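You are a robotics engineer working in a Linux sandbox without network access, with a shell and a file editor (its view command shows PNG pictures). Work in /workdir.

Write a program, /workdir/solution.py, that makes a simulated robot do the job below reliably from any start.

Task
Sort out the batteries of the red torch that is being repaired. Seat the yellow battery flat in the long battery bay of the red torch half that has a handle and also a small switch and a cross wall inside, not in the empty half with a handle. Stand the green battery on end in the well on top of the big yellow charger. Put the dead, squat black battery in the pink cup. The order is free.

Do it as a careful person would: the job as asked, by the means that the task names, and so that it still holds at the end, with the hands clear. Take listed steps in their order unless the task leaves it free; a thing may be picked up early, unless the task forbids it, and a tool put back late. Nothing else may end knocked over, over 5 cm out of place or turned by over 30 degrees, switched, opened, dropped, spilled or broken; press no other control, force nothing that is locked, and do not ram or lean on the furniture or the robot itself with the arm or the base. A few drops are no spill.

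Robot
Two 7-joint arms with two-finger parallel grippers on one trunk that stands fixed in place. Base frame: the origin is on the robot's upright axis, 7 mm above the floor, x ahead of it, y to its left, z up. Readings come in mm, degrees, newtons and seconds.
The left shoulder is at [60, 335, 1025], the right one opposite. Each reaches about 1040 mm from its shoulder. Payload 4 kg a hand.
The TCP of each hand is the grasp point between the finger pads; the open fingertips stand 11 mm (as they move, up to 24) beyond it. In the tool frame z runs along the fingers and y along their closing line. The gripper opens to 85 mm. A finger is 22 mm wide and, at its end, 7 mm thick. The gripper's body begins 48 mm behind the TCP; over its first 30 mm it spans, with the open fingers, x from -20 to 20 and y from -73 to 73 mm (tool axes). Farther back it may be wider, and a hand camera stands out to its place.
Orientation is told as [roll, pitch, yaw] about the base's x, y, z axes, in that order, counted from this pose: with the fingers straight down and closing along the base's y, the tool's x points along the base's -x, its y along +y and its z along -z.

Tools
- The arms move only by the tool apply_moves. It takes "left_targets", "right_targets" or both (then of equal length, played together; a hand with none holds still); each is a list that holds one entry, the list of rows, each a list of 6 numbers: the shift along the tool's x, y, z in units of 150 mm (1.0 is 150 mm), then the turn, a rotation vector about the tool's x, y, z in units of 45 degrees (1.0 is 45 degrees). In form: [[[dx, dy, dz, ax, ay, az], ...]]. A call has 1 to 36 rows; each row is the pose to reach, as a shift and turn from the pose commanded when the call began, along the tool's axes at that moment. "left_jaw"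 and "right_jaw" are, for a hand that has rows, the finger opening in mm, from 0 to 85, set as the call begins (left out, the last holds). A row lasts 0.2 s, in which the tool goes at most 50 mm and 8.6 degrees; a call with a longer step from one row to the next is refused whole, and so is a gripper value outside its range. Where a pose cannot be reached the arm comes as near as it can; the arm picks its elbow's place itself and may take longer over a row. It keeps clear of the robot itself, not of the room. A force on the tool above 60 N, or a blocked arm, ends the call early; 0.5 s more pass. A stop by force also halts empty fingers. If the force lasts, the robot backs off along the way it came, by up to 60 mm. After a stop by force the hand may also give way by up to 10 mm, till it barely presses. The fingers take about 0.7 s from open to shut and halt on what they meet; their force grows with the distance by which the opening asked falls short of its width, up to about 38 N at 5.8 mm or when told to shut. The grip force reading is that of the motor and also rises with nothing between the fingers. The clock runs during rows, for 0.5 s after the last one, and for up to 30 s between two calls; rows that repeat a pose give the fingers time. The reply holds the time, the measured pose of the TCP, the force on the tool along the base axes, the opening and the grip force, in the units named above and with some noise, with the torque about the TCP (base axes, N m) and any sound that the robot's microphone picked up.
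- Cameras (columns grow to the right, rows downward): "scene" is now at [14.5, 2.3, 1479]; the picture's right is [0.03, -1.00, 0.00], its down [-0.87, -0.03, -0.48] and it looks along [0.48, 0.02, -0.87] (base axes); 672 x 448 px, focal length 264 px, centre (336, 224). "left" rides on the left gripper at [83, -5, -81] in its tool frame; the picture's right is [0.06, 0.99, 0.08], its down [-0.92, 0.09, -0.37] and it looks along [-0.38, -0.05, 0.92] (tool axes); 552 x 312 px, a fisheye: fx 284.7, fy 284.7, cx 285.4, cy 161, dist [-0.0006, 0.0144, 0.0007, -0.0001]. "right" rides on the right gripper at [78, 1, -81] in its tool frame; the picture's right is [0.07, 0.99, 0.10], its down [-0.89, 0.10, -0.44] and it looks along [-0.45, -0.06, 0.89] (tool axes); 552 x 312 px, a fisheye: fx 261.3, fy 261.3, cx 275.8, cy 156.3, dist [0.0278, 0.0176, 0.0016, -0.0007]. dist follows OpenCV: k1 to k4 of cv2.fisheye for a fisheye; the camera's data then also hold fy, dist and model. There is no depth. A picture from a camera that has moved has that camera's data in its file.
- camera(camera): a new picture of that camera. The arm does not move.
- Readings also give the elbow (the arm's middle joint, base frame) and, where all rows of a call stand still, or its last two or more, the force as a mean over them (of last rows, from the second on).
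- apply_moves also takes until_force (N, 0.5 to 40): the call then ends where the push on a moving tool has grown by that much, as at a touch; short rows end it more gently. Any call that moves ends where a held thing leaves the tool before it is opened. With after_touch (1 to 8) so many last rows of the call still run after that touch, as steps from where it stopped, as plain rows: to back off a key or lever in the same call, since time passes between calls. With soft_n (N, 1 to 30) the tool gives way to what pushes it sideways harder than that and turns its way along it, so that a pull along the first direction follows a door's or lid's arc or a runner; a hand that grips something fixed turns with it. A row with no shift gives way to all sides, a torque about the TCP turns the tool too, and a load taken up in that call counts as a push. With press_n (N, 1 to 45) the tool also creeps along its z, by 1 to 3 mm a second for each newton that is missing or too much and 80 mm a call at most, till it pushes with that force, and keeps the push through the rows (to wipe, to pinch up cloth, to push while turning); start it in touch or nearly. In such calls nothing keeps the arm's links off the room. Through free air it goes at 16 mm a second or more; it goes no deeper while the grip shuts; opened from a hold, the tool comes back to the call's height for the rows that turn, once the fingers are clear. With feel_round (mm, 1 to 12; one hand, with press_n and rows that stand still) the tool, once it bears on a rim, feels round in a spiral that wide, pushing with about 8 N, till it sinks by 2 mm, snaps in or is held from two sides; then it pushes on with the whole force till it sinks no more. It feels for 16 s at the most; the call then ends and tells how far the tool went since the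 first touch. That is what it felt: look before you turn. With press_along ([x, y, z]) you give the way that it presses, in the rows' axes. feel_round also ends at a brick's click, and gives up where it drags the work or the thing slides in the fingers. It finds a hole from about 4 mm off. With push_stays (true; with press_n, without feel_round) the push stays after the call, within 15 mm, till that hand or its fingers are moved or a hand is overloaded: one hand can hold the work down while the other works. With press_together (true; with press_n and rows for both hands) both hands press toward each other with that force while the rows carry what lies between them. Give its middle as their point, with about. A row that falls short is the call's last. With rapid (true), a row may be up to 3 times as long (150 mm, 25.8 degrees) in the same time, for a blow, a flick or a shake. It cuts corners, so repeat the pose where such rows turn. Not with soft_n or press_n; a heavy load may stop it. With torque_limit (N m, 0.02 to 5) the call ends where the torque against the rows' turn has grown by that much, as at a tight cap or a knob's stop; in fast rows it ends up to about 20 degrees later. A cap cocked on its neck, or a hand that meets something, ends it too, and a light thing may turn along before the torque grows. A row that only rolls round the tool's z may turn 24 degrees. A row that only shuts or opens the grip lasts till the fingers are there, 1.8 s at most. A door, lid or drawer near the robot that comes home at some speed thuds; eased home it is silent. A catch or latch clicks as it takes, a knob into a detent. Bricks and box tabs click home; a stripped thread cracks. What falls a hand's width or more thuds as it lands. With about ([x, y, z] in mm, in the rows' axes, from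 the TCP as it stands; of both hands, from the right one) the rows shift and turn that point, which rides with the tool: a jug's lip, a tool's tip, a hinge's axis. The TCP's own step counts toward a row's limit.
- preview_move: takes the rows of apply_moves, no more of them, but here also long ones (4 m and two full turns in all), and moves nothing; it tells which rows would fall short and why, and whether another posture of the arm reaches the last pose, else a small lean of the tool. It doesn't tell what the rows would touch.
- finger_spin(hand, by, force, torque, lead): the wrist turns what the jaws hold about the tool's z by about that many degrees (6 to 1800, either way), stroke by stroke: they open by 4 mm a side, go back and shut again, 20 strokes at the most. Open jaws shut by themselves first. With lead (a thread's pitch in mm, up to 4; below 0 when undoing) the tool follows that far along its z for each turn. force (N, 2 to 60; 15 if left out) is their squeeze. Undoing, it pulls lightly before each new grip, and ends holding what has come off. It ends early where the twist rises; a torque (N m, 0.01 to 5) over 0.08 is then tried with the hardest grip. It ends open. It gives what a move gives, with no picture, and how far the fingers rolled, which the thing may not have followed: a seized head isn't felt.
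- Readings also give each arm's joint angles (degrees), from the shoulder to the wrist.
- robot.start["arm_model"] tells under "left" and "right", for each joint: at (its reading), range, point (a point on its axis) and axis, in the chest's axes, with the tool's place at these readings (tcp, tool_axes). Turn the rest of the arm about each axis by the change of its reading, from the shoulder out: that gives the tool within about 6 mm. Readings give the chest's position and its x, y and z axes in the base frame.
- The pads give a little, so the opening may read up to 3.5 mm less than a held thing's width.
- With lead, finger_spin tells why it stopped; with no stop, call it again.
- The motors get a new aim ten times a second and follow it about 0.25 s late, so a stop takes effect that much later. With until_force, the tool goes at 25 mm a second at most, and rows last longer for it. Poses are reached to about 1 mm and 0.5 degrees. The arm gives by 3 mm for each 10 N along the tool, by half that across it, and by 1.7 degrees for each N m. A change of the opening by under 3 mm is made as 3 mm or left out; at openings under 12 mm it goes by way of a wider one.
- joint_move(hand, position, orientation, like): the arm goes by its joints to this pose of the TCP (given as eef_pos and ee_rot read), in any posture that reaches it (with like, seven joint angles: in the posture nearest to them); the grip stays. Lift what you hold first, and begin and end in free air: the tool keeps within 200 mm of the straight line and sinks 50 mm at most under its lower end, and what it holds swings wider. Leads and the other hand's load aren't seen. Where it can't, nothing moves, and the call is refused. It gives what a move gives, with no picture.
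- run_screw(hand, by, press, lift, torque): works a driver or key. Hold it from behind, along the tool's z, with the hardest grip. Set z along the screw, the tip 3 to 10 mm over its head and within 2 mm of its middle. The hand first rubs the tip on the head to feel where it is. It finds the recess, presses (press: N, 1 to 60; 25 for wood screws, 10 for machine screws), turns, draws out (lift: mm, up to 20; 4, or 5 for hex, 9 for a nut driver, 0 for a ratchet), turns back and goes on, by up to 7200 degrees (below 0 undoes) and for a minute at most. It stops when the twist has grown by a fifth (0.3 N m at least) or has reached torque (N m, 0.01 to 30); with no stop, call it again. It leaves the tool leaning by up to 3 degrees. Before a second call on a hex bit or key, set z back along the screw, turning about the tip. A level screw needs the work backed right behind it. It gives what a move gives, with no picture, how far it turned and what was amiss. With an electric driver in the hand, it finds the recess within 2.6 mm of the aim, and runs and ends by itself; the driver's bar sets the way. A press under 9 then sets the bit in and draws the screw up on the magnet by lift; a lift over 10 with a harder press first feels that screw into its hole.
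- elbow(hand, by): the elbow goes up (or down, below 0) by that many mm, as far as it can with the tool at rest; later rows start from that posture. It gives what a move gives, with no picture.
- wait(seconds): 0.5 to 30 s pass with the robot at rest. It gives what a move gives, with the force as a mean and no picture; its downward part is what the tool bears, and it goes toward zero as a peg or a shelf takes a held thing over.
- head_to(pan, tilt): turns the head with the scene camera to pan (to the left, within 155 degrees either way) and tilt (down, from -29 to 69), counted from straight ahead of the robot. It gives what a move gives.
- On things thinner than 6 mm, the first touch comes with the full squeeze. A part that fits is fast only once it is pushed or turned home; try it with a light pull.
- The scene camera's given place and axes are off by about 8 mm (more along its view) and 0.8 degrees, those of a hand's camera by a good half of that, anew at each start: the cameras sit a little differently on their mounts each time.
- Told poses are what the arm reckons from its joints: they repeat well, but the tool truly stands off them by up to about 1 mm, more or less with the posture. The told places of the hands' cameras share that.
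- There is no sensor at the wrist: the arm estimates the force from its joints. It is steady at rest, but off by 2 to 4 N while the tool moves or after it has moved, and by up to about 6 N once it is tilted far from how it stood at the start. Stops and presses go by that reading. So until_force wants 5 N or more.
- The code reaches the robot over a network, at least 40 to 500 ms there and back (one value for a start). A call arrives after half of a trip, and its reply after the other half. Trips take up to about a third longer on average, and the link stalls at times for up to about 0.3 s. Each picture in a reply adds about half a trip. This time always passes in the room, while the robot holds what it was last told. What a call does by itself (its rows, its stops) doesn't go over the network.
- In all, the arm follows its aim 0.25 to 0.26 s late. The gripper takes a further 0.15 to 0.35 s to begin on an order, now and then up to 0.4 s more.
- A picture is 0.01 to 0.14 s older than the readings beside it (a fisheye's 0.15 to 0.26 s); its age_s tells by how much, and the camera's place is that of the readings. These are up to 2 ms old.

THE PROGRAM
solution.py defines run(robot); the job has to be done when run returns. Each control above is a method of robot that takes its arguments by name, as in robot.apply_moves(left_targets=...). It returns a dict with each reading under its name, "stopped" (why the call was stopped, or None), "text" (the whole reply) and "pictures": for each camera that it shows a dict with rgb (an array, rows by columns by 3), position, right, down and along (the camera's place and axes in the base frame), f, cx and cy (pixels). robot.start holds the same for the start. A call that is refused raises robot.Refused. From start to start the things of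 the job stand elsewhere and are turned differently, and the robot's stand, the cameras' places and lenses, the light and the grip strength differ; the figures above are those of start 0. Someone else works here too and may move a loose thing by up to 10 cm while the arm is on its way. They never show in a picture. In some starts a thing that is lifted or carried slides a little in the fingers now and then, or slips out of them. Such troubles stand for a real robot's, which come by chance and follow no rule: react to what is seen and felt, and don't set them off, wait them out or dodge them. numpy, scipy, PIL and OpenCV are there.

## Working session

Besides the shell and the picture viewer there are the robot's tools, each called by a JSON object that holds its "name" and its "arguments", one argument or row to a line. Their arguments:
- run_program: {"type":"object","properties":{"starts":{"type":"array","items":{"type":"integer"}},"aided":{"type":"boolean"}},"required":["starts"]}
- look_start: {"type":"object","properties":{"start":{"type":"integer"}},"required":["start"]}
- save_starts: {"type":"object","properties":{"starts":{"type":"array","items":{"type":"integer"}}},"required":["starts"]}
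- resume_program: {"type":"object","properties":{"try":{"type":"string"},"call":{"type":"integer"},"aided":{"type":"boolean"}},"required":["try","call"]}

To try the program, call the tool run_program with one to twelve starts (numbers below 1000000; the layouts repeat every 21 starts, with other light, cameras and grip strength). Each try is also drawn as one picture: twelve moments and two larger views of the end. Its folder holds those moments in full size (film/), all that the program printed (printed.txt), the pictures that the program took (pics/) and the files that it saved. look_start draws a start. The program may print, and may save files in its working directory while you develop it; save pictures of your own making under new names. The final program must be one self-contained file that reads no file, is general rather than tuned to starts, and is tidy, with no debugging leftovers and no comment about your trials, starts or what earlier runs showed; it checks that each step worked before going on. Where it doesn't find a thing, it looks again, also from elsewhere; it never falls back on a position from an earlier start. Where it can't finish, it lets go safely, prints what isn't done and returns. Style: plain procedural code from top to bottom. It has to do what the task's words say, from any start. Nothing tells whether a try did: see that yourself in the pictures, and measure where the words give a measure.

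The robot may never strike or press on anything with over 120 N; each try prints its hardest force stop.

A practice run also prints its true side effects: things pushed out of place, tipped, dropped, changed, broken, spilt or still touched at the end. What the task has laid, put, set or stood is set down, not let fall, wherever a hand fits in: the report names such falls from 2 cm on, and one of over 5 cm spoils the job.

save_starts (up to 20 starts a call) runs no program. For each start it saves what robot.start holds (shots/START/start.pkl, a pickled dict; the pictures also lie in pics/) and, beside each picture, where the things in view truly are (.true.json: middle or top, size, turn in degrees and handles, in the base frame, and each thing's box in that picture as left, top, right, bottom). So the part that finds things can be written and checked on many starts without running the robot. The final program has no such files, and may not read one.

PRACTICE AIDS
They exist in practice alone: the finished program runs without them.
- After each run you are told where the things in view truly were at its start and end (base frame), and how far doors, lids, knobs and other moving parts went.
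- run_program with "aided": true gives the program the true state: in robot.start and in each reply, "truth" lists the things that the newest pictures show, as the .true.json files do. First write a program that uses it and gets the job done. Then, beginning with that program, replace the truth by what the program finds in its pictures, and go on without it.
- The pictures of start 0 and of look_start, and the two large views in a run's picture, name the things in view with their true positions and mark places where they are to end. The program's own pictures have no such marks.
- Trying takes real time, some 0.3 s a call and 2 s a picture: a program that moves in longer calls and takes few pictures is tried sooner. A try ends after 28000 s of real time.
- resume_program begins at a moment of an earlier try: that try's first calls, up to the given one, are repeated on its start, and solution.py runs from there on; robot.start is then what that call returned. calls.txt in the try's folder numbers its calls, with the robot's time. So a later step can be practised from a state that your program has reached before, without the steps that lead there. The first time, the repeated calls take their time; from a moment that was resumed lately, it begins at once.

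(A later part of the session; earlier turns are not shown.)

```bash
cd /workdir && cat mk.sh && wc -l src/*.py && cat src/c_job.py
```

```text
cat src/a_vision.py src/b_motion.py src/c_job.py > solution.py
[ "$1" = dbg ] && cat src/z_debug.py >> solution.py
[ -n "$2" ] && cat $2 >> solution.py
python3 -c "exec(open('solution.py').read())"
  455 src/a_vision.py
  408 src/b_motion.py
  400 src/c_job.py
    5 src/x_cal.py
    8 src/x_feel.py
   12 src/x_jm.py
   90 src/z_debug.py
 1378 total


# ---------------------------------------------------------------- choosing grips and places

TARGETS = {"green battery": "charger", "yellow battery": "torch", "black battery": "cup"}
MOST_COST = 100  # a plan that costs more is not tried
BAY_PITCH = 13  # lifts the battery's front over the cross wall while its rear is in the bay


def up_axis(pose):
    """The index of the body axis nearest to the vertical, and its upward direction in the body frame."""
    index = int(np.argmax(abs(pose[2, :3])))
    return index, np.eye(3)[index] * np.sign(pose[2, index])


def final_poses(job, name, pose):
    """Where the battery may end, each with a cost that favours terminals toward the contacts."""
    index, up = up_axis(pose)
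    if name == "green battery":
        return [(cost, shift(z=79.5) @ turn("z", yaw) @ turn("y", pitch))
                for pitch, cost in ((90, 0), (-90, 15)) for yaw in (0, 180)]
    if name == "yellow battery" and index == 2:
        return [(cost, shift(z=20) @ turn("z", yaw) @ turn("x", 0 if up[2] > 0 else 180))
                for yaw, cost in ((0, 0), (180, 15))]
    if name == "black battery" and index != 2:
        return [(0, shift(z=27) @ turn("z", yaw) @ upright_on(up)) for yaw in range(0, 360, 30)]
    return []


def upright_on(up):
    """A turn that points this body direction upward."""
    pose = np.eye(4)
    pose[:3, :3] = np.roll(up, 1), np.cross(up, np.roll(up, 1)), up
    return pose


def interim_poses(job, name, pose):
    """Bare places close by, away from the bench's edge, where the battery can be set on another face."""
    half = SHAPES[name]["half"]
    index = 2 if up_axis(pose)[0] == 0 else 0
    rest = shift(z=half[index]) @ upright_on(np.eye(3)[index])
    options = []
    for x, y, yaw in itertools.product(*[range(-75, 76, 15)] * 2, range(0, 360, 30)):
        goal = shift(pose[0, 3] + x, pose[1, 3] + y, job["bench"]) @ turn("z", yaw) @ rest
        foot = patch(goal, -half - 7, half + 7)
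        foot = foot[foot[:, 2] < job["bench"] - 6] + (0, 0, 7)
        own = (abs(carry(inv(pose), foot + (0, 0, 10))) < half + 3).all(1)
        bare = np.max([resample(likeness(pic, "bench"), project(pic, foot)[None])[0] for pic in job["views"][name]], 0)
        cost = 25 * np.mean((1 - bare) * ~own) + np.hypot(x, y) / 50 + max(0, 85 - on_bench(job, goal[:, 3])) / 7
        options.append((cost + crowding(job, foot + (0, 0, 10), name) / 5, yaw, goal))
    options.sort(key=lambda option: option[0])
    return [(cost, goal) for yaw in range(0, 360, 30) for cost, _, goal in [o for o in options if o[1] == yaw][:3]]


def grips(name, pose, goal):
    """Tool poses in the battery's frame from which it can be both taken up and put down, with cost and width."""
    half = SHAPES[name]["half"]
    (first, up), (second, later_up) = up_axis(pose), up_axis(goal)
    if up @ later_up < 0:
        return
    for closing, side in itertools.product({1, 2} - {first, second}, (1, -1)):
        frame = np.eye(4)
        frame[:3, 1], frame[:3, 2] = side * np.eye(3)[closing], up
        frame[:3, 0] = np.cross(frame[:3, 1], up)
        if first != second:
            corner = shift(*(up + later_up) * (half - (19, 13, 12)))
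            for lean in range(15, 76, 5):
                tilt = turn("y", lean * (later_up @ frame[:3, 0]))
                grip = corner @ frame @ tilt @ UPRIGHT @ shift(z=-10)
                end_on = name != "black battery" and grip[0, 0] * grip[0, 3] > 0  # the camera would see just the end
                yield (lean / 15 - 3) ** 2 + 30 * end_on, grip, 2 * half[closing]
        else:
            depth = {"yellow battery": 19, "black battery": 13, "green battery": 28}[name]
            for tilt in [0] if name == "black battery" else range(-35, 26, 5):
                tips = up * (half[first] - depth + 11 * np.sin(np.radians(abs(tilt))))
                grip = shift(*tips) @ frame @ turn("y", tilt) @ UPRIGHT @ shift(z=-fingertip(2 * half[closing]))
                yield (tilt / 15) ** 2 + (frame[0, 0] < -0.5), grip, 2 * half[closing]


def tipped(ahead, lift, pitch):
    """In the torch's frame, a move of the seated battery's lower rear edge and a turn that raises its front."""
    return shift(ahead - 47.5, 0, lift + 5) @ turn("y", -pitch) @ shift(47.5, 0, -5)


def awkwardness(job, hand, tool, rise, opening, name):
    """A cost for coming down to a tool pose, from the arm's limits, the things around and earlier failures."""
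    local = hand_points(opening)
    points = carry(tool, local)
    headroom = points[local[:, 2] < -40, 2].min() - job["bench"]
    return (strain(hand, tool, rise)[0] + crowding(job, points, name) + max(0, 28 - headroom) / 4
            + sum(max(0, 40 - sum(apart(tool, blocked))) / 2 for blocked in job["blocked"]))


def choose_plan(job, name, target):
    """The cheapest hand, grip and goal; with no target the goal is on the bench."""
    pose = job["things"][name]["pose"]
    base = job["things"][target]["pose"] if target else np.eye(4)
    height = {"torch": TRAVEL_HEIGHT, "charger": 105, "cup": 110}.get(target, 50)
    ends = {"torch": [(shift(z=8), height), (tipped(0, 8, BAY_PITCH), 25)], "cup": [(shift(z=60), height)]}
    best = {"cost": MOST_COST}
    for goal_cost, goal in (final_poses if target else interim_poses)(job, name, pose):
        stations = [(pose, height)] + [(base @ end @ goal, rise) for end, rise in ends.get(target, [(shift(), height)])]
        for (grip_cost, grip, width), hand in itertools.product(grips(name, pose, goal), HANDS):
            if target == "cup" and width > 40:  # jaws that wide jam in the cup
                continue
            cost = goal_cost + grip_cost
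            for station, rise in stations:
                if cost < best["cost"]:
                    cost += awkwardness(job, hand, station @ grip, rise, width + 10, name)
            if cost < best["cost"]:
                best = {"cost": cost, "hand": hand, "grip": grip, "width": width, "goal": goal}
    return dict(best, name=name, target=target, height=height) if "hand" in best else None


# ---------------------------------------------------------------- taking up and putting down

def still_there(job, pic, name):
    """Checks a thing's pose against a picture from close by and corrects it. False if it seems to have been moved."""
    thing, best = job["things"][name], (0.0, None)
    for x, y in ((0, 0), (4, 0), (-4, 0), (0, 4), (0, -4)):
        pose, _, hits = fit_edges([pic], name, shift(x, y) @ thing["pose"], [2, 2, 1, 0, 0, 1, 0],
                                  scale=thing["scale"])
        if share_of(hits) > best[0] + 0.05 and max(apart(pose, thing["pose"])) < 8:
            best = share_of(hits), pose
    if best[0] > 0.5:
        remember(job, name, best[1], thing["scale"])
        return True
    doubted, job["doubted"][name] = job["doubted"].get(name), thing["pose"]
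    return doubted is not None and apart(doubted, thing["pose"])[0] < 4  # it has since been found there again


def holds(job, plan):
    """True while the jaws stand at the battery's width; a lost one is next sought under the hand."""
    hand = plan["hand"]
    if hand in job["held"] and job["reply"]["stopped"]:
        job["reply"] = job["robot"].wait(seconds=0.5)
    if hand in job["held"] and abs(opening_of(job, hand) - plan["width"]) > 5:
        print(f"The {plan['name']} slipped out of the fingers.")
        remember(job, plan["name"], tool_pose(job, hand) @ job["held"].pop(hand)[1], 1.0)
    return hand in job["held"]


def measure_hold(job, plan, pic):
    """Finds how the battery now sits between the fingers, where it may have slid or swung."""
    name, hold = job["held"][plan["hand"]]
    tool, pads = tool_pose(job, plan["hand"]), shift(z=12)
    freedom = [5, 2, 5, 0.3, 5, 0.3, 0]
    best = 0, hold
    for drop, angle in itertools.product((0, 6), (0, -12, 12, -25, 25, -45, 45)):
        start = shift(z=-drop) @ tool @ pads @ turn("y", angle) @ inv(pads) @ hold
        pose, _, hits = fit_edges([pic], name, start, freedom, tool[:3, :3], job["things"][name]["scale"], search=12)
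        distance, angle = apart(pose, tool @ hold)
        merit = (hits.sum() - 0.5 * (~hits).sum()) * (1 - distance / 150 - angle / 150)
        if merit > best[0] and (abs(carry(inv(pose) @ tool, (0, 0, 12))) < SHAPES[name]["half"] + 10).all():
            best = merit, inv(tool) @ pose
    job["held"][plan["hand"]] = name, best[1]


def take_up(job, plan):
    name, hand, grip = plan["name"], plan["hand"], plan["grip"]
    tool = job["things"][name]["pose"] @ grip
    top = carry(job["things"][name]["pose"], corners(*SHAPES[name]["bounds"]))[:, 2].max()
    if travel(job, hand, raised(tool, hand_points(plan["width"]), top + 25), jaw=plan["width"] + 14):
        if not still_there(job, take_picture(job, hand), name):
            return False
        tool = job["things"][name]["pose"] @ grip
        if lower(job, hand, tool, 8) or apart(tool, tool_pose(job, hand))[0] < 3:
            set_jaw(job, hand, 0)
            if abs(opening_of(job, hand) - plan["width"]) < 4:
                job["held"][hand] = name, inv(grip)
                job["taken from"] = job["things"][name]["pose"]
                return True
            set_jaw(job, hand, plan["width"] + 14)
    job["blocked"].append(tool)
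    return False


def tool_for(job, plan, pose):
    """The tool pose that brings the held battery to this pose."""
    return pose @ inv(job["held"][plan["hand"]][1])


def goal_of(job, plan):
    return job["things"][plan["target"]]["pose"] @ plan["goal"] if plan["target"] else plan["goal"]


def bring_over(job, plan, lift):
    """Carries the battery to this height over its goal, checking there how it sits and where the goal is."""
    hand, target = plan["hand"], plan["target"]
    for _ in range(4):
        arrived = travel(job, hand, tool_for(job, plan, shift(z=lift) @ goal_of(job, plan)), plan["height"])
        if not holds(job, plan) or not arrived:
            return False
        pic = take_picture(job, hand)
        if plan["name"] != "black battery":  # which has room to spare wherever it goes
            measure_hold(job, plan, pic)
        hide_load(job, hand, pic)
        there = target is None or still_there(job, pic, target)
        if not there and not (locate(job, target) and holds(job, plan)):
            return False
        tool = tool_for(job, plan, shift(z=lift) @ goal_of(job, plan))
        if awkwardness(job, hand, tool, 0, plan["width"], plan["name"]) > MOST_COST:
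            return False
        if there:
            return go(job, hand, tool) and holds(job, plan)
    return False


def height_left(job, plan):
    """How far the held battery is still above its goal."""
    return (tool_pose(job, plan["hand"]) @ job["held"][plan["hand"]][1])[2, 3] - goal_of(job, plan)[2, 3]


def let_go(job, plan, wider):
    hand = plan["hand"]
    set_jaw(job, hand, opening_of(job, hand) + wider)
    name, hold = job["held"].pop(hand)
    remember(job, name, tool_pose(job, hand) @ hold, job["things"][name]["scale"])


def put_on_bench(job, plan):
    if bring_over(job, plan, 25):
        lower(job, plan["hand"], tool_for(job, plan, shift(z=-3) @ goal_of(job, plan)), 6)
    if not holds(job, plan):
        return False
    if apart(tool_pose(job, plan["hand"]), tool_for(job, plan, goal_of(job, plan)))[0] > 12:
        job["blocked"].append(tool_for(job, plan, goal_of(job, plan)))
        return False
    let_go(job, plan, 14)
    return True


def turn_over(job, plan):
    """Sets the battery down on another face, by way of the upright, so that the wrist does not sweep round."""
    halfway = between(job["aim"][plan["hand"]], tool_for(job, plan, plan["goal"]), [0.6])[0]
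    return travel(job, plan["hand"], shift(z=65) @ halfway, plan["height"]) and put_on_bench(job, plan)


def put_in_well(job, plan):
    hand = plan["hand"]
    for offset in (0, 3.5, -3.5):
        aside = dict(plan, goal=shift(offset) @ plan["goal"])
        if not bring_over(job, aside, 68):
            return False
        lower(job, hand, tool_for(job, plan, shift(z=-3) @ goal_of(job, aside)), 7)
        if not holds(job, plan):
            return False
        if height_left(job, plan) < 12:
            let_go(job, plan, 16)
            return go(job, hand, shift(z=15) @ job["aim"][hand] @ shift(z=-35))
        go(job, hand, shift(z=68 - height_left(job, plan)) @ job["aim"][hand], 10)
    return False


def put_in_cup(job, plan):
    """Lowers the battery as far as the fingers fit into the cup, and narrows them before they come out."""
    hand = plan["hand"]
    for _ in range(3):
        if not bring_over(job, plan, 105):
            return False
        tool = tool_for(job, plan, goal_of(job, plan))
        rim = job["bench"] + 90 * job["things"]["cup"]["scale"]
        tool[2, 3] = max(tool[2, 3], rim - 34 + fingertip(plan["width"]))
        lower(job, hand, tool, 6)
        if not holds(job, plan):
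            return False
        if height_left(job, plan) < 35:
            let_go(job, plan, 3.5)
            go(job, hand, shift(z=5) @ job["aim"][hand], 5)
            set_jaw(job, hand, 20)
            if opening_of(job, hand) > 26:
                set_jaw(job, hand, plan["width"] + 5)
            return go(job, hand, shift(z=50) @ job["aim"][hand], 10)
        go(job, hand, shift(z=105 - height_left(job, plan)) @ job["aim"][hand], 10)
    return False


def put_in_bay(job, plan):
    """Sets the rear end in ahead of the low rib, draws it back to the rib, then lowers the front and presses."""
    hand = plan["hand"]
    for offset in (0, -2, 2):
        if not bring_over(job, plan, 40):
            return False
        torch = job["things"]["torch"]["pose"] @ shift(offset)
        steps = (3.5, 28, BAY_PITCH), (3.5, 2.5, BAY_PITCH), (-2, 2.5, BAY_PITCH), (-2, 2, 0)
        above, ahead, back, level = (tool_for(job, plan, torch @ tipped(*step) @ plan["goal"]) for step in steps)
        if go(job, hand, above) and lower(job, hand, ahead, 6) and go(job, hand, back, 2):
            lower(job, hand, level, 6)
        if not holds(job, plan):
            return False
        if height_left(job, plan) < 13:
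            go(job, hand, shift(z=1.5) @ job["aim"][hand])
            let_go(job, plan, 8)
            go(job, hand, shift(z=35) @ job["aim"][hand], 10)
            return press_home(job, hand)
        go(job, hand, shift(z=25) @ job["aim"][hand], 10)
    return False


def press_home(job, hand):
    """Presses the yellow battery down between rib and contact springs with the shut fingers."""
    set_jaw(job, hand, 0)
    tips = carry(job["aim"][hand], [(-11, 0, fingertip(0)), (11, 0, fingertip(0))])
    spot = carry(job["things"]["torch"]["pose"], (15, 0, 35))
    touch = shift(*(spot - (*tips.mean(0)[:2], tips[:, 2].min()))) @ job["aim"][hand]
    go(job, hand, shift(z=18) @ touch)
    lower(job, hand, shift(z=-7) @ touch, 15)
    return go(job, hand, shift(z=30) @ touch)


def put_back(job, plan):
    """Sets a battery that is still in the hand down where it was taken from."""
    if holds(job, plan):
        hand, back = plan["hand"], dict(plan, target=None, goal=job["taken from"])
        if not put_on_bench(job, back) and holds(job, back):
            lower(job, hand, shift(z=-height_left(job, back) - 3) @ job["aim"][hand], 6)
            let_go(job, back, 14)


# ---------------------------------------------------------------- the job

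def sits_right(job, name, pose):
    """Whether a battery in this pose lies flat in the bay, stands in the well or is in the cup."""
    local = abs(job["things"][TARGETS[name]]["inverse"] @ pose)
    x, y, z = local[:3, 3]
    if name == "yellow battery":
        return x < 4 and y < 6 and abs(z - 20) < 2.5 and local[2, 2] > np.cos(np.radians(3)) and local[0, 0] > 0.98
    if name == "green battery":
        return x < 9 and y < 9 and abs(z - 79.5) < 6 and local[2, 0] > np.cos(np.radians(12))
    return np.hypot(x, y) < 25 and z < 45


def is_in_place(job, name):
    """Judges from the latest views of its target whether a battery is where it belongs."""
    target = TARGETS[name]
    pics, base = job["views"][target], job["things"][target]["pose"]
    if target == "cup":
        return colour_at(pics, "black", patch(base, (-10, -10, 36), (10, 10, 36))) > 0.5
    if target == "torch":
        plays, freedom, rim = [shift(y=y) for y in (0, 3, -3)], [3, 3, 5, 6, 6, 4, 0], 28
    else:
        plays = [shift(0, y, 32) @ turn("y", lean) @ shift(z=-32) for y in (0, 3, -3) for lean in (0, 4, -4, 7, -7)]
        freedom, rim = [4, 4, 8, 2, 2, 8, 0], 80
    for play, (_, goal) in itertools.product(plays, final_poses(job, name, np.eye(4))):
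        pose, _, hits = fit_edges(pics, name, base @ play @ goal, freedom, above=job["bench"] + rim)
        if share_of(hits) > 0.6 and sits_right(job, name, pose):
            remember(job, name, pose, 1.0)
            return True
    return False


def sort_battery(job, name):
    """Looks, plans, takes up and puts down, again and again till the battery is seen in its place."""
    target = TARGETS[name]
    put = {"charger": put_in_well, "cup": put_in_cup, "torch": put_in_bay, None: turn_over}
    for attempts_left in range(7, -1, -1):
        if not locate(job, target):
            print(f"The {target} is not to be found.")
            return False
        if is_in_place(job, name):
            return True
        if not attempts_left:
            break
        if not locate(job, name):
            print(f"The {name} is not to be found.")
            return False
        if sits_right(job, name, job["things"][name]["pose"]):
            return True
        map_clutter(job, job["survey"] + job["views"][target] + job["views"][name])
        plan = choose_plan(job, name, target) or choose_plan(job, name, None)
        if plan is None:
            print(f"No hand can take the {name} where it lies.")
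            return False
        try:
            if take_up(job, plan):
                put[plan["target"]](job, plan)
        finally:
            put_back(job, plan)
    return False


def run(robot):
    job = {"robot": robot, "reply": robot.start, "bench": 760.0, "things": {}, "views": {}, "held": {},
           "doubted": {}, "blocked": [], "at work": set(HANDS),
           "fix": {camera: np.zeros(6) for camera in (*HANDS, "scene")}}
    job["aim"] = {hand: tool_pose(job, hand) for hand in HANDS}
    done = dict.fromkeys(TARGETS, False)
    try:
        job["scene"] = view_scene(job)
        if calibrate(job):
            for name in 2 * list(TARGETS):  # the second round makes sure that all is still in place
                done[name] = sort_battery(job, name)
        else:
            print("The bench was not recognised.")
        for hand in sorted(job["at work"]):
            park(job, hand)
    except robot.Refused as refusal:
        print("The robot refused a move:", refusal)
    for name, target in TARGETS.items():
        print("Done:" if done[name] else "Not done:", f"the {name} into the {target}.")
```

```bash
cd /workdir && cat src/b_motion.py; cat src/z_debug.py; cat src/x_feel.py
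```

```text
# ---------------------------------------------------------------- moving the arms

HANDS = ("left", "right")
SHOULDERS = {"left": np.array([60.0, 335.0, 1025.0]), "right": np.array([60.0, -335.0, 1025.0])}
SIDES = {"left": 1, "right": -1}
UPPER_ARM, FOREARM, HAND_LENGTH = 421, 314, 310
UPRIGHT = turn("x", 180)  # fingers down, camera toward +x
TRAVEL_HEIGHT = 135  # over the bench; the tallest things on it are lower


def tool_pose(job, hand):
    reply = job["reply"]
    return shift(*reply[hand + "_eef_pos"]) @ turn("xyz", reply[hand + "_ee_rot"]) @ turn("y", 180)


def opening_of(job, hand):
    return job["reply"][hand + "_grip_width"]


def hand_points(opening):
    """Points on the outside of fingers, linkage, body, camera and wrist, in the tool frame."""
    tip, pad = fingertip(opening), opening / 2
    rings = [(11, pad + 7, tip), (11, pad + 14, tip - 18), (14, pad + 22, tip - 36), (18, pad + 32, tip - 52),
             (20, 72, -80), (37, 37, -110), (45, 35, -150), (45, 35, -210), (48, 48, -310)]
    rings = np.vstack([rings, np.add(rings[1:], rings[:-1]) / 2])
    bulges = [(x, y, z) for x, z in ((-52, -85), (93, -84), (100, -107)) for y in (-16, 16)]
    return np.vstack([rings * (i, j, 1) for i in (-1, 1) for j in (-1, 1)] + [bulges])


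def moving_points(job, hand):
    """The hand's points together with those of the battery in it."""
    points = hand_points(opening_of(job, hand))
    if hand in job["held"]:
        name, hold = job["held"][hand]
        points = np.vstack([points, carry(hold, corners(*SHAPES[name]["bounds"]))])
    return points


def pose_at(hand, joints):
    """The tool pose at these joint angles."""
    j = np.multiply(joints, [-SIDES[hand], 1, SIDES[hand], 1, SIDES[hand], 1, SIDES[hand]])
    elbow = shift(*SHOULDERS[hand]) @ turn("ZYZ", j[:3]) @ shift(z=UPPER_ARM) @ turn("y", j[3])
    return elbow @ shift(z=FOREARM) @ turn("ZYZ", j[4:] + (0, 0, 180)) @ shift(z=HAND_LENGTH)


def joints_for(hand, pose, twist):
    """Joint angles with the elbow up and the upper arm so far twisted that reach the pose, or point toward it."""
    side = SIDES[hand]
    wrist = pose[:3, 3] - HAND_LENGTH * pose[:3, 2] - SHOULDERS[hand]
    bend = np.arccos(np.clip((wrist @ wrist - UPPER_ARM ** 2 - FOREARM ** 2) / (2 * UPPER_ARM * FOREARM), -1, 1))
    ahead, aside = FOREARM * np.sin(bend) * np.array([np.cos(np.radians(twist)), side * np.sin(np.radians(twist))])
    out = np.sqrt(max(0, wrist[:2] @ wrist[:2] - aside ** 2))
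    yaw = heading(wrist) - heading((out, aside))
    lean = heading((wrist[2], out)) - heading((UPPER_ARM + FOREARM * np.cos(bend), ahead))
    axes = (turn("ZYZ", [yaw, lean, side * twist]) @ turn("y", np.degrees(bend))).T @ pose
    return np.array([-side * yaw, lean, twist, np.degrees(bend), side * heading(axes[:, 2]),
                     heading((axes[2, 2], norm(axes[:2, 2]))), -side * heading(axes[2])])


def strain(hand, tool, rise):
    """A cost for coming down this far to a tool pose near the limits of the arm, and the best twist for it."""
    options = []
    for twist in (0, 20, -20, 40, -40):
        low, high = joints_for(hand, tool, twist), joints_for(hand, shift(z=rise) @ tool, twist)
        cost = (twist / 35) ** 2 + max(0, abs(high - low).max() / 30 - 1) ** 2
        for _, _, _, bend, first, middle, last in (abs(low), abs(high)):
            beyond = ((50 - bend) / 15, (bend - 125) / 8, (middle - 95) / 10, (30 - middle) / 10,
                      (first - 110) / 25, (last - 130) / 25)
            cost += sum(max(0, b) ** 2 for b in beyond) / 2 + last / 400
            if not 16 < bend < 141 or middle > 114 or max(first, last) > 170:
                cost = np.inf
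        options.append((cost, twist))
        if cost < 0.5:
            break
    return min(options, key=lambda option: option[0])


def between(a, b, shares):
    """Poses on the straight way from a to b."""
    swing = np.radians(rotvec(inv(a) @ b))
    poses = [shift(*(s * (b - a)[:3, 3])) @ a for s in shares]
    for pose, s in zip(poses, shares):
        pose[:3, :3] = a[:3, :3] @ cv2.Rodrigues(s * swing)[0]
    return poses


def note_arrival(job, hand, goal):
    """Keeps track of the pose that the hand is told to hold. True if it came to the goal."""
    reached = tool_pose(job, hand)
    distance, angle = apart(goal, reached)
    arrived = not job["reply"]["stopped"] and distance < 8 and angle < 3
    job["aim"][hand] = between(goal, reached, [0.4 if distance < 1.5 else 0.8])[0] if arrived else reached
    return arrived


def follow(job, hand, poses, **options):
    steps = [inv(job["aim"][hand]) @ pose for pose in poses]
    options[hand + "_targets"] = [[np.r_[step[:3, 3] / 150, rotvec(step) / 45].tolist() for step in steps]]
    job["reply"] = job["robot"].apply_moves(**options)
    return note_arrival(job, hand, poses[-1])


def go(job, hand, goal, step=30):
    """A straight move that starts and stops gently."""
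    distance, angle = apart(job["aim"][hand], goal)
    s = np.linspace(0, 1, min(35, int(1.5 * max(distance / step, angle / 8)) + 2))[1:]
    return follow(job, hand, between(job["aim"][hand], goal, s * s * (3 - 2 * s)) + [goal])


def lower(job, hand, goal, force):
    """Goes slowly to the goal. False if the hand or its load meets something on the way."""
    distance, angle = apart(job["aim"][hand], goal)
    shares = np.linspace(0, 1, min(37, int(max(distance / 3, angle / 1.5)) + 2))[1:]
    return follow(job, hand, between(job["aim"][hand], goal, shares), until_force=force)


def set_jaw(job, hand, opening):
    return follow(job, hand, [job["aim"][hand]] * 5, **{hand + "_jaw": float(opening)})


def raised(pose, points, z):
    """The pose, lifted till none of the points that ride on it is under z."""
    return shift(z=max(0, z - carry(pose, points)[:, 2].min())) @ pose


def waypoints(hand, start, end, points, z, depth=3):
    """Joint angles to pass on the way, so that the tool keeps near the straight line and above z."""
    def lowest(joints):
        return carry(pose_at(hand, joints), points)[:, 2].min()

    mean = (start + end) / 2
    middle = pose_at(hand, mean)
    middle[:, 3] = (pose_at(hand, start) + pose_at(hand, end))[:, 3] / 2
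    straight = apart(pose_at(hand, mean), middle)[0] < 50
    if depth == 0 or (straight and min(map(lowest, np.linspace(start, end, 7)[1:-1])) > z - 10):
        return []
    joints = mean + wrap(joints_for(hand, raised(middle, points, z), mean[2]) - mean)
    joints[3:] = np.clip(joints[3:], (20, -170, 5, -170), (140, 170, 112, 170))
    while lowest(joints) < z - 3 and joints[1] > 0:
        joints[1] -= 0.5
    return (waypoints(hand, start, joints, points, z, depth - 1) + [joints]
            + waypoints(hand, joints, end, points, z, depth - 1))


def joints_of(job, hand):
    return np.array(job["reply"][hand + "_joint angles"])


def swing(job, hand, goal, joints):
    """Goes to the goal in this posture; if the robot refuses that, by straight moves along the same way."""
    angles = Rotation.from_matrix((goal @ turn("y", 180))[:3, :3]).as_euler("xyz", degrees=True)
    try:
        job["reply"] = job["robot"].joint_move(hand=hand, position=goal[:3, 3].tolist(), orientation=angles.tolist(),
                                               like=joints.tolist())
    except job["robot"].Refused:
        start = joints_of(job, hand)
        stops = np.linspace(start, joints, int(abs(joints - start).max() / 40) + 2)[1:-1]
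        return all(go(job, hand, stop) for stop in [pose_at(hand, stop) for stop in stops] + [goal])
    return note_arrival(job, hand, goal)


def cross(job, hand, goal, height, jaw=None):
    """Rises, sets the jaws, swings over to the goal with hand and load this high above the bench, and sinks."""
    z = job["bench"] + height
    first = raised(job["aim"][hand], moving_points(job, hand), z)
    if first[2, 3] > job["aim"][hand][2, 3] + 3 and not go(job, hand, first) and job["reply"]["stopped"]:
        return False
    if jaw is not None and abs(jaw - opening_of(job, hand)) > 3:
        set_jaw(job, hand, jaw)
    points = moving_points(job, hand)
    last = raised(goal, points, z)
    rise = last[2, 3] - goal[2, 3]
    end = joints_for(hand, last, strain(hand, goal, rise)[1])
    for joints in waypoints(hand, joints_of(job, hand), end, points, z):
        if not swing(job, hand, pose_at(hand, joints), joints) and job["reply"]["stopped"]:
            return False
    return swing(job, hand, last, end) and (rise < 1 or lower(job, hand, goal, 12))


def park(job, hand):
    """Takes a hand up and aside, out of the view of the head camera."""
    cross(job, hand, shift(380, 500 * SIDES[hand], 1190) @ UPRIGHT, TRAVEL_HEIGHT)
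    job["at work"].discard(hand)


def travel(job, hand, goal, height=TRAVEL_HEIGHT, jaw=None):
    """Moves a hand across the bench, after taking the other one out of its way."""
    for other in job["at work"] - {hand}:
        park(job, other)
    job["at work"].add(hand)
    return cross(job, hand, goal, height, jaw)


# ---------------------------------------------------------------- looking round

def take_picture(job, camera):
    job["reply"] = job["robot"].wait(seconds=0.7)
    pic = develop(job["robot"].camera(camera=camera)["pictures"][camera], job["fix"][camera])
    if camera in HANDS:
        hide_fingers(pic, tool_pose(job, camera), opening_of(job, camera))
    return pic


def hide_load(job, hand, pic):
    if hand in job["held"]:
        name, hold = job["held"][hand]
        half = SHAPES[name]["half"] + 2.5
        paint(pic["open"], project(pic, patch(tool_pose(job, hand) @ hold, -half, half)), 0)


def view_pose(hand, spot, height, aside=0.0, yaw=0.0, tilt=-19.0):
    """A tool pose from which the hand's camera, this high over the spot, has the spot in view."""
    facing = shift(*spot) @ turn("z", heading(spot - SHOULDERS[hand]) + yaw)
    camera = facing @ shift(height * np.tan(np.radians(tilt + 19)), aside, height)
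    return camera @ turn("y", tilt) @ UPRIGHT @ shift(-80, 0, 81)


def view_spot(job, hand, spot, height):
    """Two pictures from above, from the left and the right of a spot; wider apart to see past a load."""
    spot = np.array([spot[0], spot[1], job["bench"]])
    aside, height = (130, height + 70) if hand in job["held"] else (45, height)
    pics = []
    for side in (1, -1):
        travel(job, hand, view_pose(hand, spot, height, side * aside), jaw=None if hand in job["held"] else 85)
        pics.append(take_picture(job, hand))
        hide_load(job, hand, pics[-1])
    return pics


def view_scene(job, pan=0.0):
    for hand in sorted(job["at work"] - set(job["held"])):
        park(job, hand)
    job["reply"] = job["robot"].head_to(pan=pan, tilt=50.0)
    return take_picture(job, "scene")


def find_bench(job):
    """Finds the bench in the head camera's picture, as a grid of points and the bare ones among them."""
    grid = plan_grid((700, 0), job["bench"], 1200, 8)
    bare = (resample(likeness(job["scene"], "bench"), project(job["scene"], grid)) > 0.5).astype(np.uint8)
    labels = cv2.connectedComponents(cv2.morphologyEx(bare, cv2.MORPH_OPEN, np.ones((3, 3), np.uint8)))[1]
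    votes = np.bincount(labels[(abs(grid[..., 0] - 700) < 150) & (abs(grid[..., 1]) < 500)], minlength=2)
    bare = np.isin(labels, 1 + np.flatnonzero(votes[1:] >= 0.1 * votes[1:].max()))
    job["outline"] = cv2.convexHull(grid[bare][:, :2].astype(np.float32))
    return grid, bare


def calibrate(job):
    """Views a bare part of the bench from all sides with each hand, to learn its height and the cameras' mounts."""
    sides = [(-50, 0, -19), (50, 0, -19), (0, 85, -48), (0, 85, -19), (0, 70, 8),
             (0, -70, 8), (0, -85, -19), (0, -85, -48)]
    grid, bare = find_bench(job)
    bareness = cv2.GaussianBlur(cv2.erode(bare.astype(np.float32), np.ones((3, 3))), (0, 0), 10)
    views = [[], []]
    for _ in range(2):
        for hand, pics in zip(HANDS, views):
            ahead, aside = np.moveaxis(grid - SHOULDERS[hand], 2, 0)[:2]
            handy = (abs(np.hypot(ahead, aside) - 590) < 50) & (abs(aside) < 250)
            spot = grid[handy][bareness[handy].argmax()]
            bareness[norm(grid - spot, axis=2) < 100] = 0
            for side in sides:
                travel(job, hand, view_pose(hand, spot, 270, *side), TRAVEL_HEIGHT + 15)
                pics.append(take_picture(job, hand))
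        job["bench"], matches = solve_mounts(views, rough_bench_height([pics[:2] for pics in views]))
        if matches > 150:
            job["survey"] = views[0] + views[1] + [job["scene"]]
            return True
    return False


def map_clutter(job, pics):
    """Finds, over each spot of the bench that no known thing takes, the level above which it was seen to be free."""
    grid, bare = find_bench(job)
    inside = np.zeros(bare.shape, np.uint8)
    paint(inside, np.argwhere(bare)[:, ::-1], 1)
    inside = cv2.erode(inside, np.ones((7, 7), np.uint8))
    for name, thing in job["things"].items():
        low, high = SHAPES[name]["bounds"]
        paint(inside, (carry(thing["pose"], corners(np.subtract(low, 8), np.add(high, 8))) - grid[0, 0])[:, :2] / 8, 0)
    clear = [cv2.erode(likeness(pic, "bench") * pic["open"], np.ones((2, 2), np.uint8)) for pic in pics]
    heights = np.zeros(bare.shape, np.float32)
    for level in range(10, 120, 10):
        free = sum(resample(image, project(pic, grid + (0, 0, level))) for pic, image in zip(pics, clear))
        heights[(free < 1.2) & (inside > 0) & (heights == level - 10)] = level
    margins = [cv2.getStructuringElement(cv2.MORPH_ELLIPSE, (size, size)) for size in (1, 3, 5, 7)]
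    job["heights"] = np.dstack([cv2.dilate(heights, margin) for margin in margins])
    job["heights origin"] = grid[0, 0, :2]


def on_bench(job, point):
    """How far a point lies inside the bench's outline."""
    return cv2.pointPolygonTest(job["outline"], (float(point[0]), float(point[1])), True)


def depth_in(job, name, points):
    """How far each point lies inside the box round a known thing."""
    low, high = SHAPES[name]["bounds"]
    local = carry(job["things"][name]["inverse"], points)
    return np.minimum(local - low, high - local).min(1)


def crowding(job, points, but):
    """A cost for points that reach into known things, or come near room that was not seen to be free."""
    heights = resample(job["heights"], ((points[:, :2] - job["heights origin"]) / 8)[None])[0]
    cost = np.clip(heights + job["bench"] - points[:, 2:], 0, 40).mean(1).sum() / 40
    cost += 5 * np.clip(job["bench"] + 3 - points[:, 2], 0, 10).sum()
    return cost + sum(np.clip(depth_in(job, name, points) + 3, 0, 10).sum() for name in job["things"] if name != but)


def face_right_way(pics, name, pose):
    """Of the poses that give the same outline, the one that puts cap, terminals or well where they are seen."""
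    if name == "charger":
        options = [pose @ shift(-5, -25) @ turn("z", yaw) @ shift(5, 25) for yaw in (0, 180)]
        merits = [-brightness_at(pics, patch(p, (-14, -21, 75), (14, 21, 75))) for p in options]
    elif name == "black battery" and abs(pose[2, 2]) > 0.7:
        options = [pose @ turn("z", yaw) for yaw in (0, 90, 180, 270)]
        merits = [colour_at(pics, "red", patch(p, (12, 12, 17), (17, 18, 17))) for p in options]
    elif name in ("green battery", "yellow battery") and abs(pose[2, 0]) < 0.7:
        axis = "z" if abs(pose[2, 2]) > abs(pose[2, 1]) else "y"
        options = [pose, pose @ shift(-16.6) @ turn(axis, 180)]
        caps = [patch(p, (34, -15, -12), (41, 15, 12)) for p in options]
        caps = [cap[cap[:, 2] >= np.percentile(cap[:, 2], 85) - 0.01] for cap in caps]
        merits = [colour_at(pics, "black", cap) - brightness_at(pics, cap) for cap in caps]
    else:
        return pose
    return options[np.argmax(np.nan_to_num(merits, nan=-0.5))]


def is_right_thing(job, pics, name, pose):
    """Tells the torch half with the switch from the empty one, and other batteries from parts of the charger."""
    if name == "torch":
        return colour_at(pics, "red", patch(pose, (82, -9, 20), (90, -1, 20))) < 0.5
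    if name in ("yellow battery", "black battery") and "charger" in job["things"]:
        return depth_in(job, "charger", pose[None, :3, 3])[0] < 0
    return True


def recognise(job, pics, name, spot, guess=None):
    """The best fit of the thing near a spot: how good it is, its pose and its scale."""
    levels = [job["bench"]]
    if name == "green battery" and norm(job["things"]["charger"]["pose"][:2, 3] - spot[:2]) < 130:
        levels.append(job["bench"] + 75)
    starts = [match for pic in pics for level in levels for match in outline_matches(pic, name, level, spot, 130, 3)]
    starts = sorted(starts, key=lambda entry: -entry[0])
    starts = [entry for entry in starts if entry[0] > 0.35 and on_bench(job, entry[1][:, 3]) > -15][:6]
    if guess is not None:
        starts.append((0.6, guess))
    best = 0.0, None, 1.0
    for cover, start in starts:
        pose, _, _ = fit_edges(pics, name, start, [10, 10, 0, 0, 0, 10, 0])
        pose = face_right_way(pics, name, pose)
        pose, scale, hits = fit_edges(pics, name, pose, [5, 5, 0, 0, 0, 5, 1.5], search=4)
        share = share_of(hits)
        if share < 0.75 and "battery" in name and cover > 0.5:
            leaning, _, hits = fit_edges(pics, name, pose, [10, 10, 20, 25, 25, 10, 0], search=12)
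            lowest = carry(leaning, SHAPES[name]["solids"][0])[:, 2].min()
            if share_of(hits) - 0.15 > share and lowest > job["bench"] - 4:
                pose, scale, share = face_right_way(pics, name, leaning), 1.0, share_of(hits) - 0.15
        merit = 0.7 * share + 0.3 * cover - 4 * max(0, abs(scale - 1) - 0.04)
        if merit > best[0] and is_right_thing(job, pics, name, pose):
            best = merit, pose, scale
    return best


def remember(job, name, pose, scale):
    job["things"][name] = {"pose": pose, "inverse": inv(pose), "scale": scale}


def spots_to_search(job, name, last):
    """Where the thing was last, then where the head camera sees its like, then the bench bit by bit."""
    def nearest_first(spots):
        spots = [spot for spot in spots if on_bench(job, spot) > -15
                 and min(norm((spot - shoulder)[:2]) for shoulder in SHOULDERS.values()) < 830]
        return spots if last is None else sorted(spots, key=lambda spot: norm(spot - last[:3, 3]))

    if last is not None:
        yield last[:3, 3]
    for pan in (None, 0.0, 25.0, -25.0):
        scene = job["scene"] if pan is None else view_scene(job, pan)
        matches = outline_matches(scene, name, job["bench"], (600, 0), 850, 40 if name == "black battery" else 6)
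        yield from nearest_first(pose[:3, 3] for cover, pose in matches if cover > 0.35)[:1 if pan is None else 6]
    yield from nearest_first(np.array([x, y, job["bench"]]) for x in (600, 760) for y in range(-700, 701, 200))


def locate(job, name):
    """Finds a thing and measures its pose from close by. False if it is nowhere to be seen."""
    last = job["things"].pop(name, {}).get("pose")
    height = 310 if name in ("charger", "cup") else 265
    searched, needed = [], 0.6
    for spot in spots_to_search(job, name, last):
        if any(norm(spot[:2] - old[:2]) < 50 for old in searched):
            continue
        for _ in range(2):
            searched.append(spot)
            hand = next(iter(job["held"]), "left" if spot[1] > 0 else "right")
            pics = view_spot(job, hand, spot, height)
            merit, pose, scale = recognise(job, pics, name, spot, last)
            if merit < 0.3:
                break
            if merit > needed and norm(pose[:2, 3] - spot[:2]) < 70:
                remember(job, name, pose, scale)
                job["views"][name] = pics
                return True
            spot = pose[:3, 3]
        needed = 0.67 if name == "black battery" else 0.6  # many other things are black
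    return False


# ---- development logging
import pickle as _pk, sys as _sys, time as _time, traceback as _tb
np.set_printoptions(suppress=True, precision=1, linewidth=200)
_LOG = {"pics": [], "calls": [], "focus": ()}
def _d(v):
    if isinstance(v, np.ndarray) and v.shape == (4, 4):
        i = int(np.argmax(abs(v[2, :3])))
        return f"<{v[:3,3]} yaw{heading(v[:3, 0 if i else 2]):.1f} up{'xyz'[i]}{'+' if v[2,i]>0 else '-'} lean{np.degrees(np.arccos(min(1,abs(v[2,i])))):.1f}>"
    if isinstance(v, np.ndarray) and v.dtype == bool: return f"{v.sum()}/{len(v)}"
    if isinstance(v, (float, np.floating)): return f"{v:.3g}"
    if isinstance(v, tuple): return "(" + ", ".join(_d(x) for x in v) + ")"
    if isinstance(v, dict): return "{" + ", ".join(f"{k}:{_d(x)}" for k, x in v.items()) + "}"
    return str(v)
def _wrap(fn, after):
    f = globals()[fn]
    def g(*a, **k):
        r = f(*a, **k)
        after(r, *a, **k)
        return r
    globals()[fn] = g
def _stack():
    f, o = _sys._getframe(), []
    while f:
        if f.f_code.co_filename == _stack.__code__.co_filename and f.f_code.co_name[0] not in "_<" and f.f_code.co_name not in ("g", "run", "sort_battery"): o.append(f.f_code.co_name)
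        f = f.f_back
    return o
def _a_follow(r, job, hand, poses, jaw=None, **k):
    R = job["reply"]; st = _stack()
    if not r or not (set(st) & {"calibrate", "view_spot", "park"}):
        print(f"  mv c{_LOG['n']} t{R['t']} {'<'.join(st[:2])} {hand[0]} {poses[-1][:3,3]} e{tool_pose(job,hand)[:3,3]-poses[-1][:3,3]} {apart(tool_pose(job,hand),poses[-1])[1]:.1f} j{np.array(R[hand+'_joint angles']).astype(int)} F{R[hand+'_force']} w{R[hand+'_grip_width']} {'' if r else 'FALSE'} {(R['stopped'] or '').replace('the force on the tool changed by as much as was asked','TOUCH').split('; the commanded')[0]} {[(k,v) for k,v in R.items() if 'sound' in k or 'hear' in k or 'micro' in k] or ''}")
def _a_pic(r, job, camera):
    r["id"] = len(_LOG["pics"]); raw = dict(_LOG["last"]["pictures"][camera])
    _LOG["pics"].append(dict(camera=camera, raw=raw, tool=tool_pose(job, camera) if camera in HANDS else None, opening=opening_of(job, camera) if camera in HANDS else None, held=dict(job["held"]), joints=job["reply"].get(camera + "_joint angles"), stack=_stack(), things=dict(job["things"]), truth=_LOG["last"].get("truth")))
    if _LOG["last"].get("truth") and _LOG["focus"] and "view_spot" not in _stack():
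        print("     truth", r["id"], "; ".join(f"{t['name'][:7]} {np.array(t.get('centre',t.get('top'))).astype(int)} {t['yaw']:.0f} {t.get('tilt','')}" for t in _LOG["last"]["truth"] if t["name"] in _LOG["focus"]))
def _a_fit(r, pics, name, start, *a, **k):
    st = _stack()
    _LOG["shares"] = _LOG.get("shares", []) + [f'{r[2].sum()}/{len(r[2])}'] if st[0] in ("still_there", "measure_hold") else []
    if st[0] == "is_in_place" and share_of(r[2]) > 0.55:
        print(f"   fit {st[0]} {name} pics{[p['id'] for p in pics]} {_d(r)} d{r[0][:3,3]-start[:3,3]} r{rotvec(r[0]@inv(start))}")
def _a_place(r, job, name):
    extra = ""
    if name[0] == "b":
        P = patch(job["things"]["cup"]["pose"], (-10, -10, 36), (10, 10, 36)); V = job["views"]["cup"]
        extra = _d((colour_at(V, "black", P), colour_at(V, "pink", P), brightness_at(V, P)))
    print("INPLACE", name, r, extra)
_wrap("follow", _a_follow); _wrap("take_picture", _a_pic); _wrap("fit_edges", _a_fit); _wrap("is_in_place", _a_place)
_wrap("solve_mounts", lambda r, views, z: print("CAL", z, _d(r), f"{r[0]:.2f}", [np.round(v[0]["fix"], 2).tolist() for v in views]))
_wrap("recognise", lambda r, job, pics, name, spot, guess=None: (print("SEE", name, [p["id"] for p in pics], spot, _d(r)), _LOG["calls"].append((name, [p["id"] for p in pics], spot, guess, r))))
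_wrap("choose_plan", lambda r, job, name, target, *a: print("PLAN", _d(r)))
_wrap("swing", lambda r, job, hand, goal, joints: _a_follow(r, job, hand, [goal]) or (abs(joints - job["reply"][hand+"_joint angles"]).max() > 25 and print("   LIKE", joints.astype(int), job["reply"][hand+"_joint angles"])))
_st, _mh = still_there, measure_hold
def _w_st(job, pic, name):
    a = job["things"][name]["pose"]; _LOG["shares"] = []; r = _st(job, pic, name); b = job["things"][name]["pose"]
    print(f"   THERE {name} p{pic['id']} {r} {' '.join(_LOG['shares'][:7])} d{b[:3,3]-a[:3,3]} r{rotvec(b@inv(a))[2]:.1f} {_d(b)}"); return r
def _w_mh(job, plan, pic):
    a = job["held"][plan["hand"]][1]; _LOG["shares"] = []; r = _mh(job, plan, pic); b = job["held"][plan["hand"]][1]
    print(f"   HOLD {plan['name']} p{pic['id']} {r} {' '.join(_LOG['shares'][:7])} d{b[:3,3]-a[:3,3]} r{rotvec(b@inv(a))} {_d(tool_pose(job, plan['hand']) @ b)}"); return r
still_there, measure_hold = _w_st, _w_mh
_sb = sort_battery
def sort_battery(job, name):
    _LOG["focus"] = (name, {"g": "charger well", "b": "heap s cup", "y": "torch battery bay"}[name[0]]); _LOG["job"] = job
    return _sb(job, name)
_run = run
class _Proxy:
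    def __init__(s, r): s._r = r; s.start = r.start; s.Refused = r.Refused
    def __getattr__(s, n):
        def call(**k):
            _LOG["n"] = _LOG.get("n", 0) + 1
            try: r = getattr(s._r, n)(**k)
            except s.Refused as e:
                print("REFUSED", n, e); _LOG["last"] = {"text": "refused"}; raise
            _LOG["last"] = r
            return r
        return call
def run(robot):
    t = _time.process_time()
    try: _run(_Proxy(robot))
    finally:
        job = {k: v for k, v in _LOG.pop("job", {}).items() if k not in ("robot", "views", "scene", "survey")}
        _pk.dump(dict(_LOG, job=job), open("log.pkl", "wb"))
        print("cpu", round(_time.process_time() - t))
        open("full.txt", "w").write("\n".join(_LINES) + "\n")
_LINES = []
import builtins as _b
def print(*a):
    line = " ".join(str(x) for x in a); _LINES.append(line)
    if not line.startswith((" ", "SEE", "PLAN", "INPLACE", "CAL", "cpu")): _b.print(line)
def run(robot):
    job = {"robot": robot, "reply": robot.start}
    job["aim"] = {hand: tool_pose(job, hand) for hand in HANDS}
    h = "left"; print(job["aim"][h][:3, 3], robot.start["t"])
    follow(job, h, [job["aim"][h]] * 10, press_n=8, feel_round=6, press_along=(-job["aim"][h][2, :3]).tolist())
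    print(job["reply"]["text"][:900])
    print(job["reply"]["stopped"], job["aim"][h][:3, 3])
    print(lower(job, h, shift(z=871 - job["aim"][h][2, 3]) @ job["aim"][h], 7), job["aim"][h][:3, 3], job["reply"]["left_force"])
```

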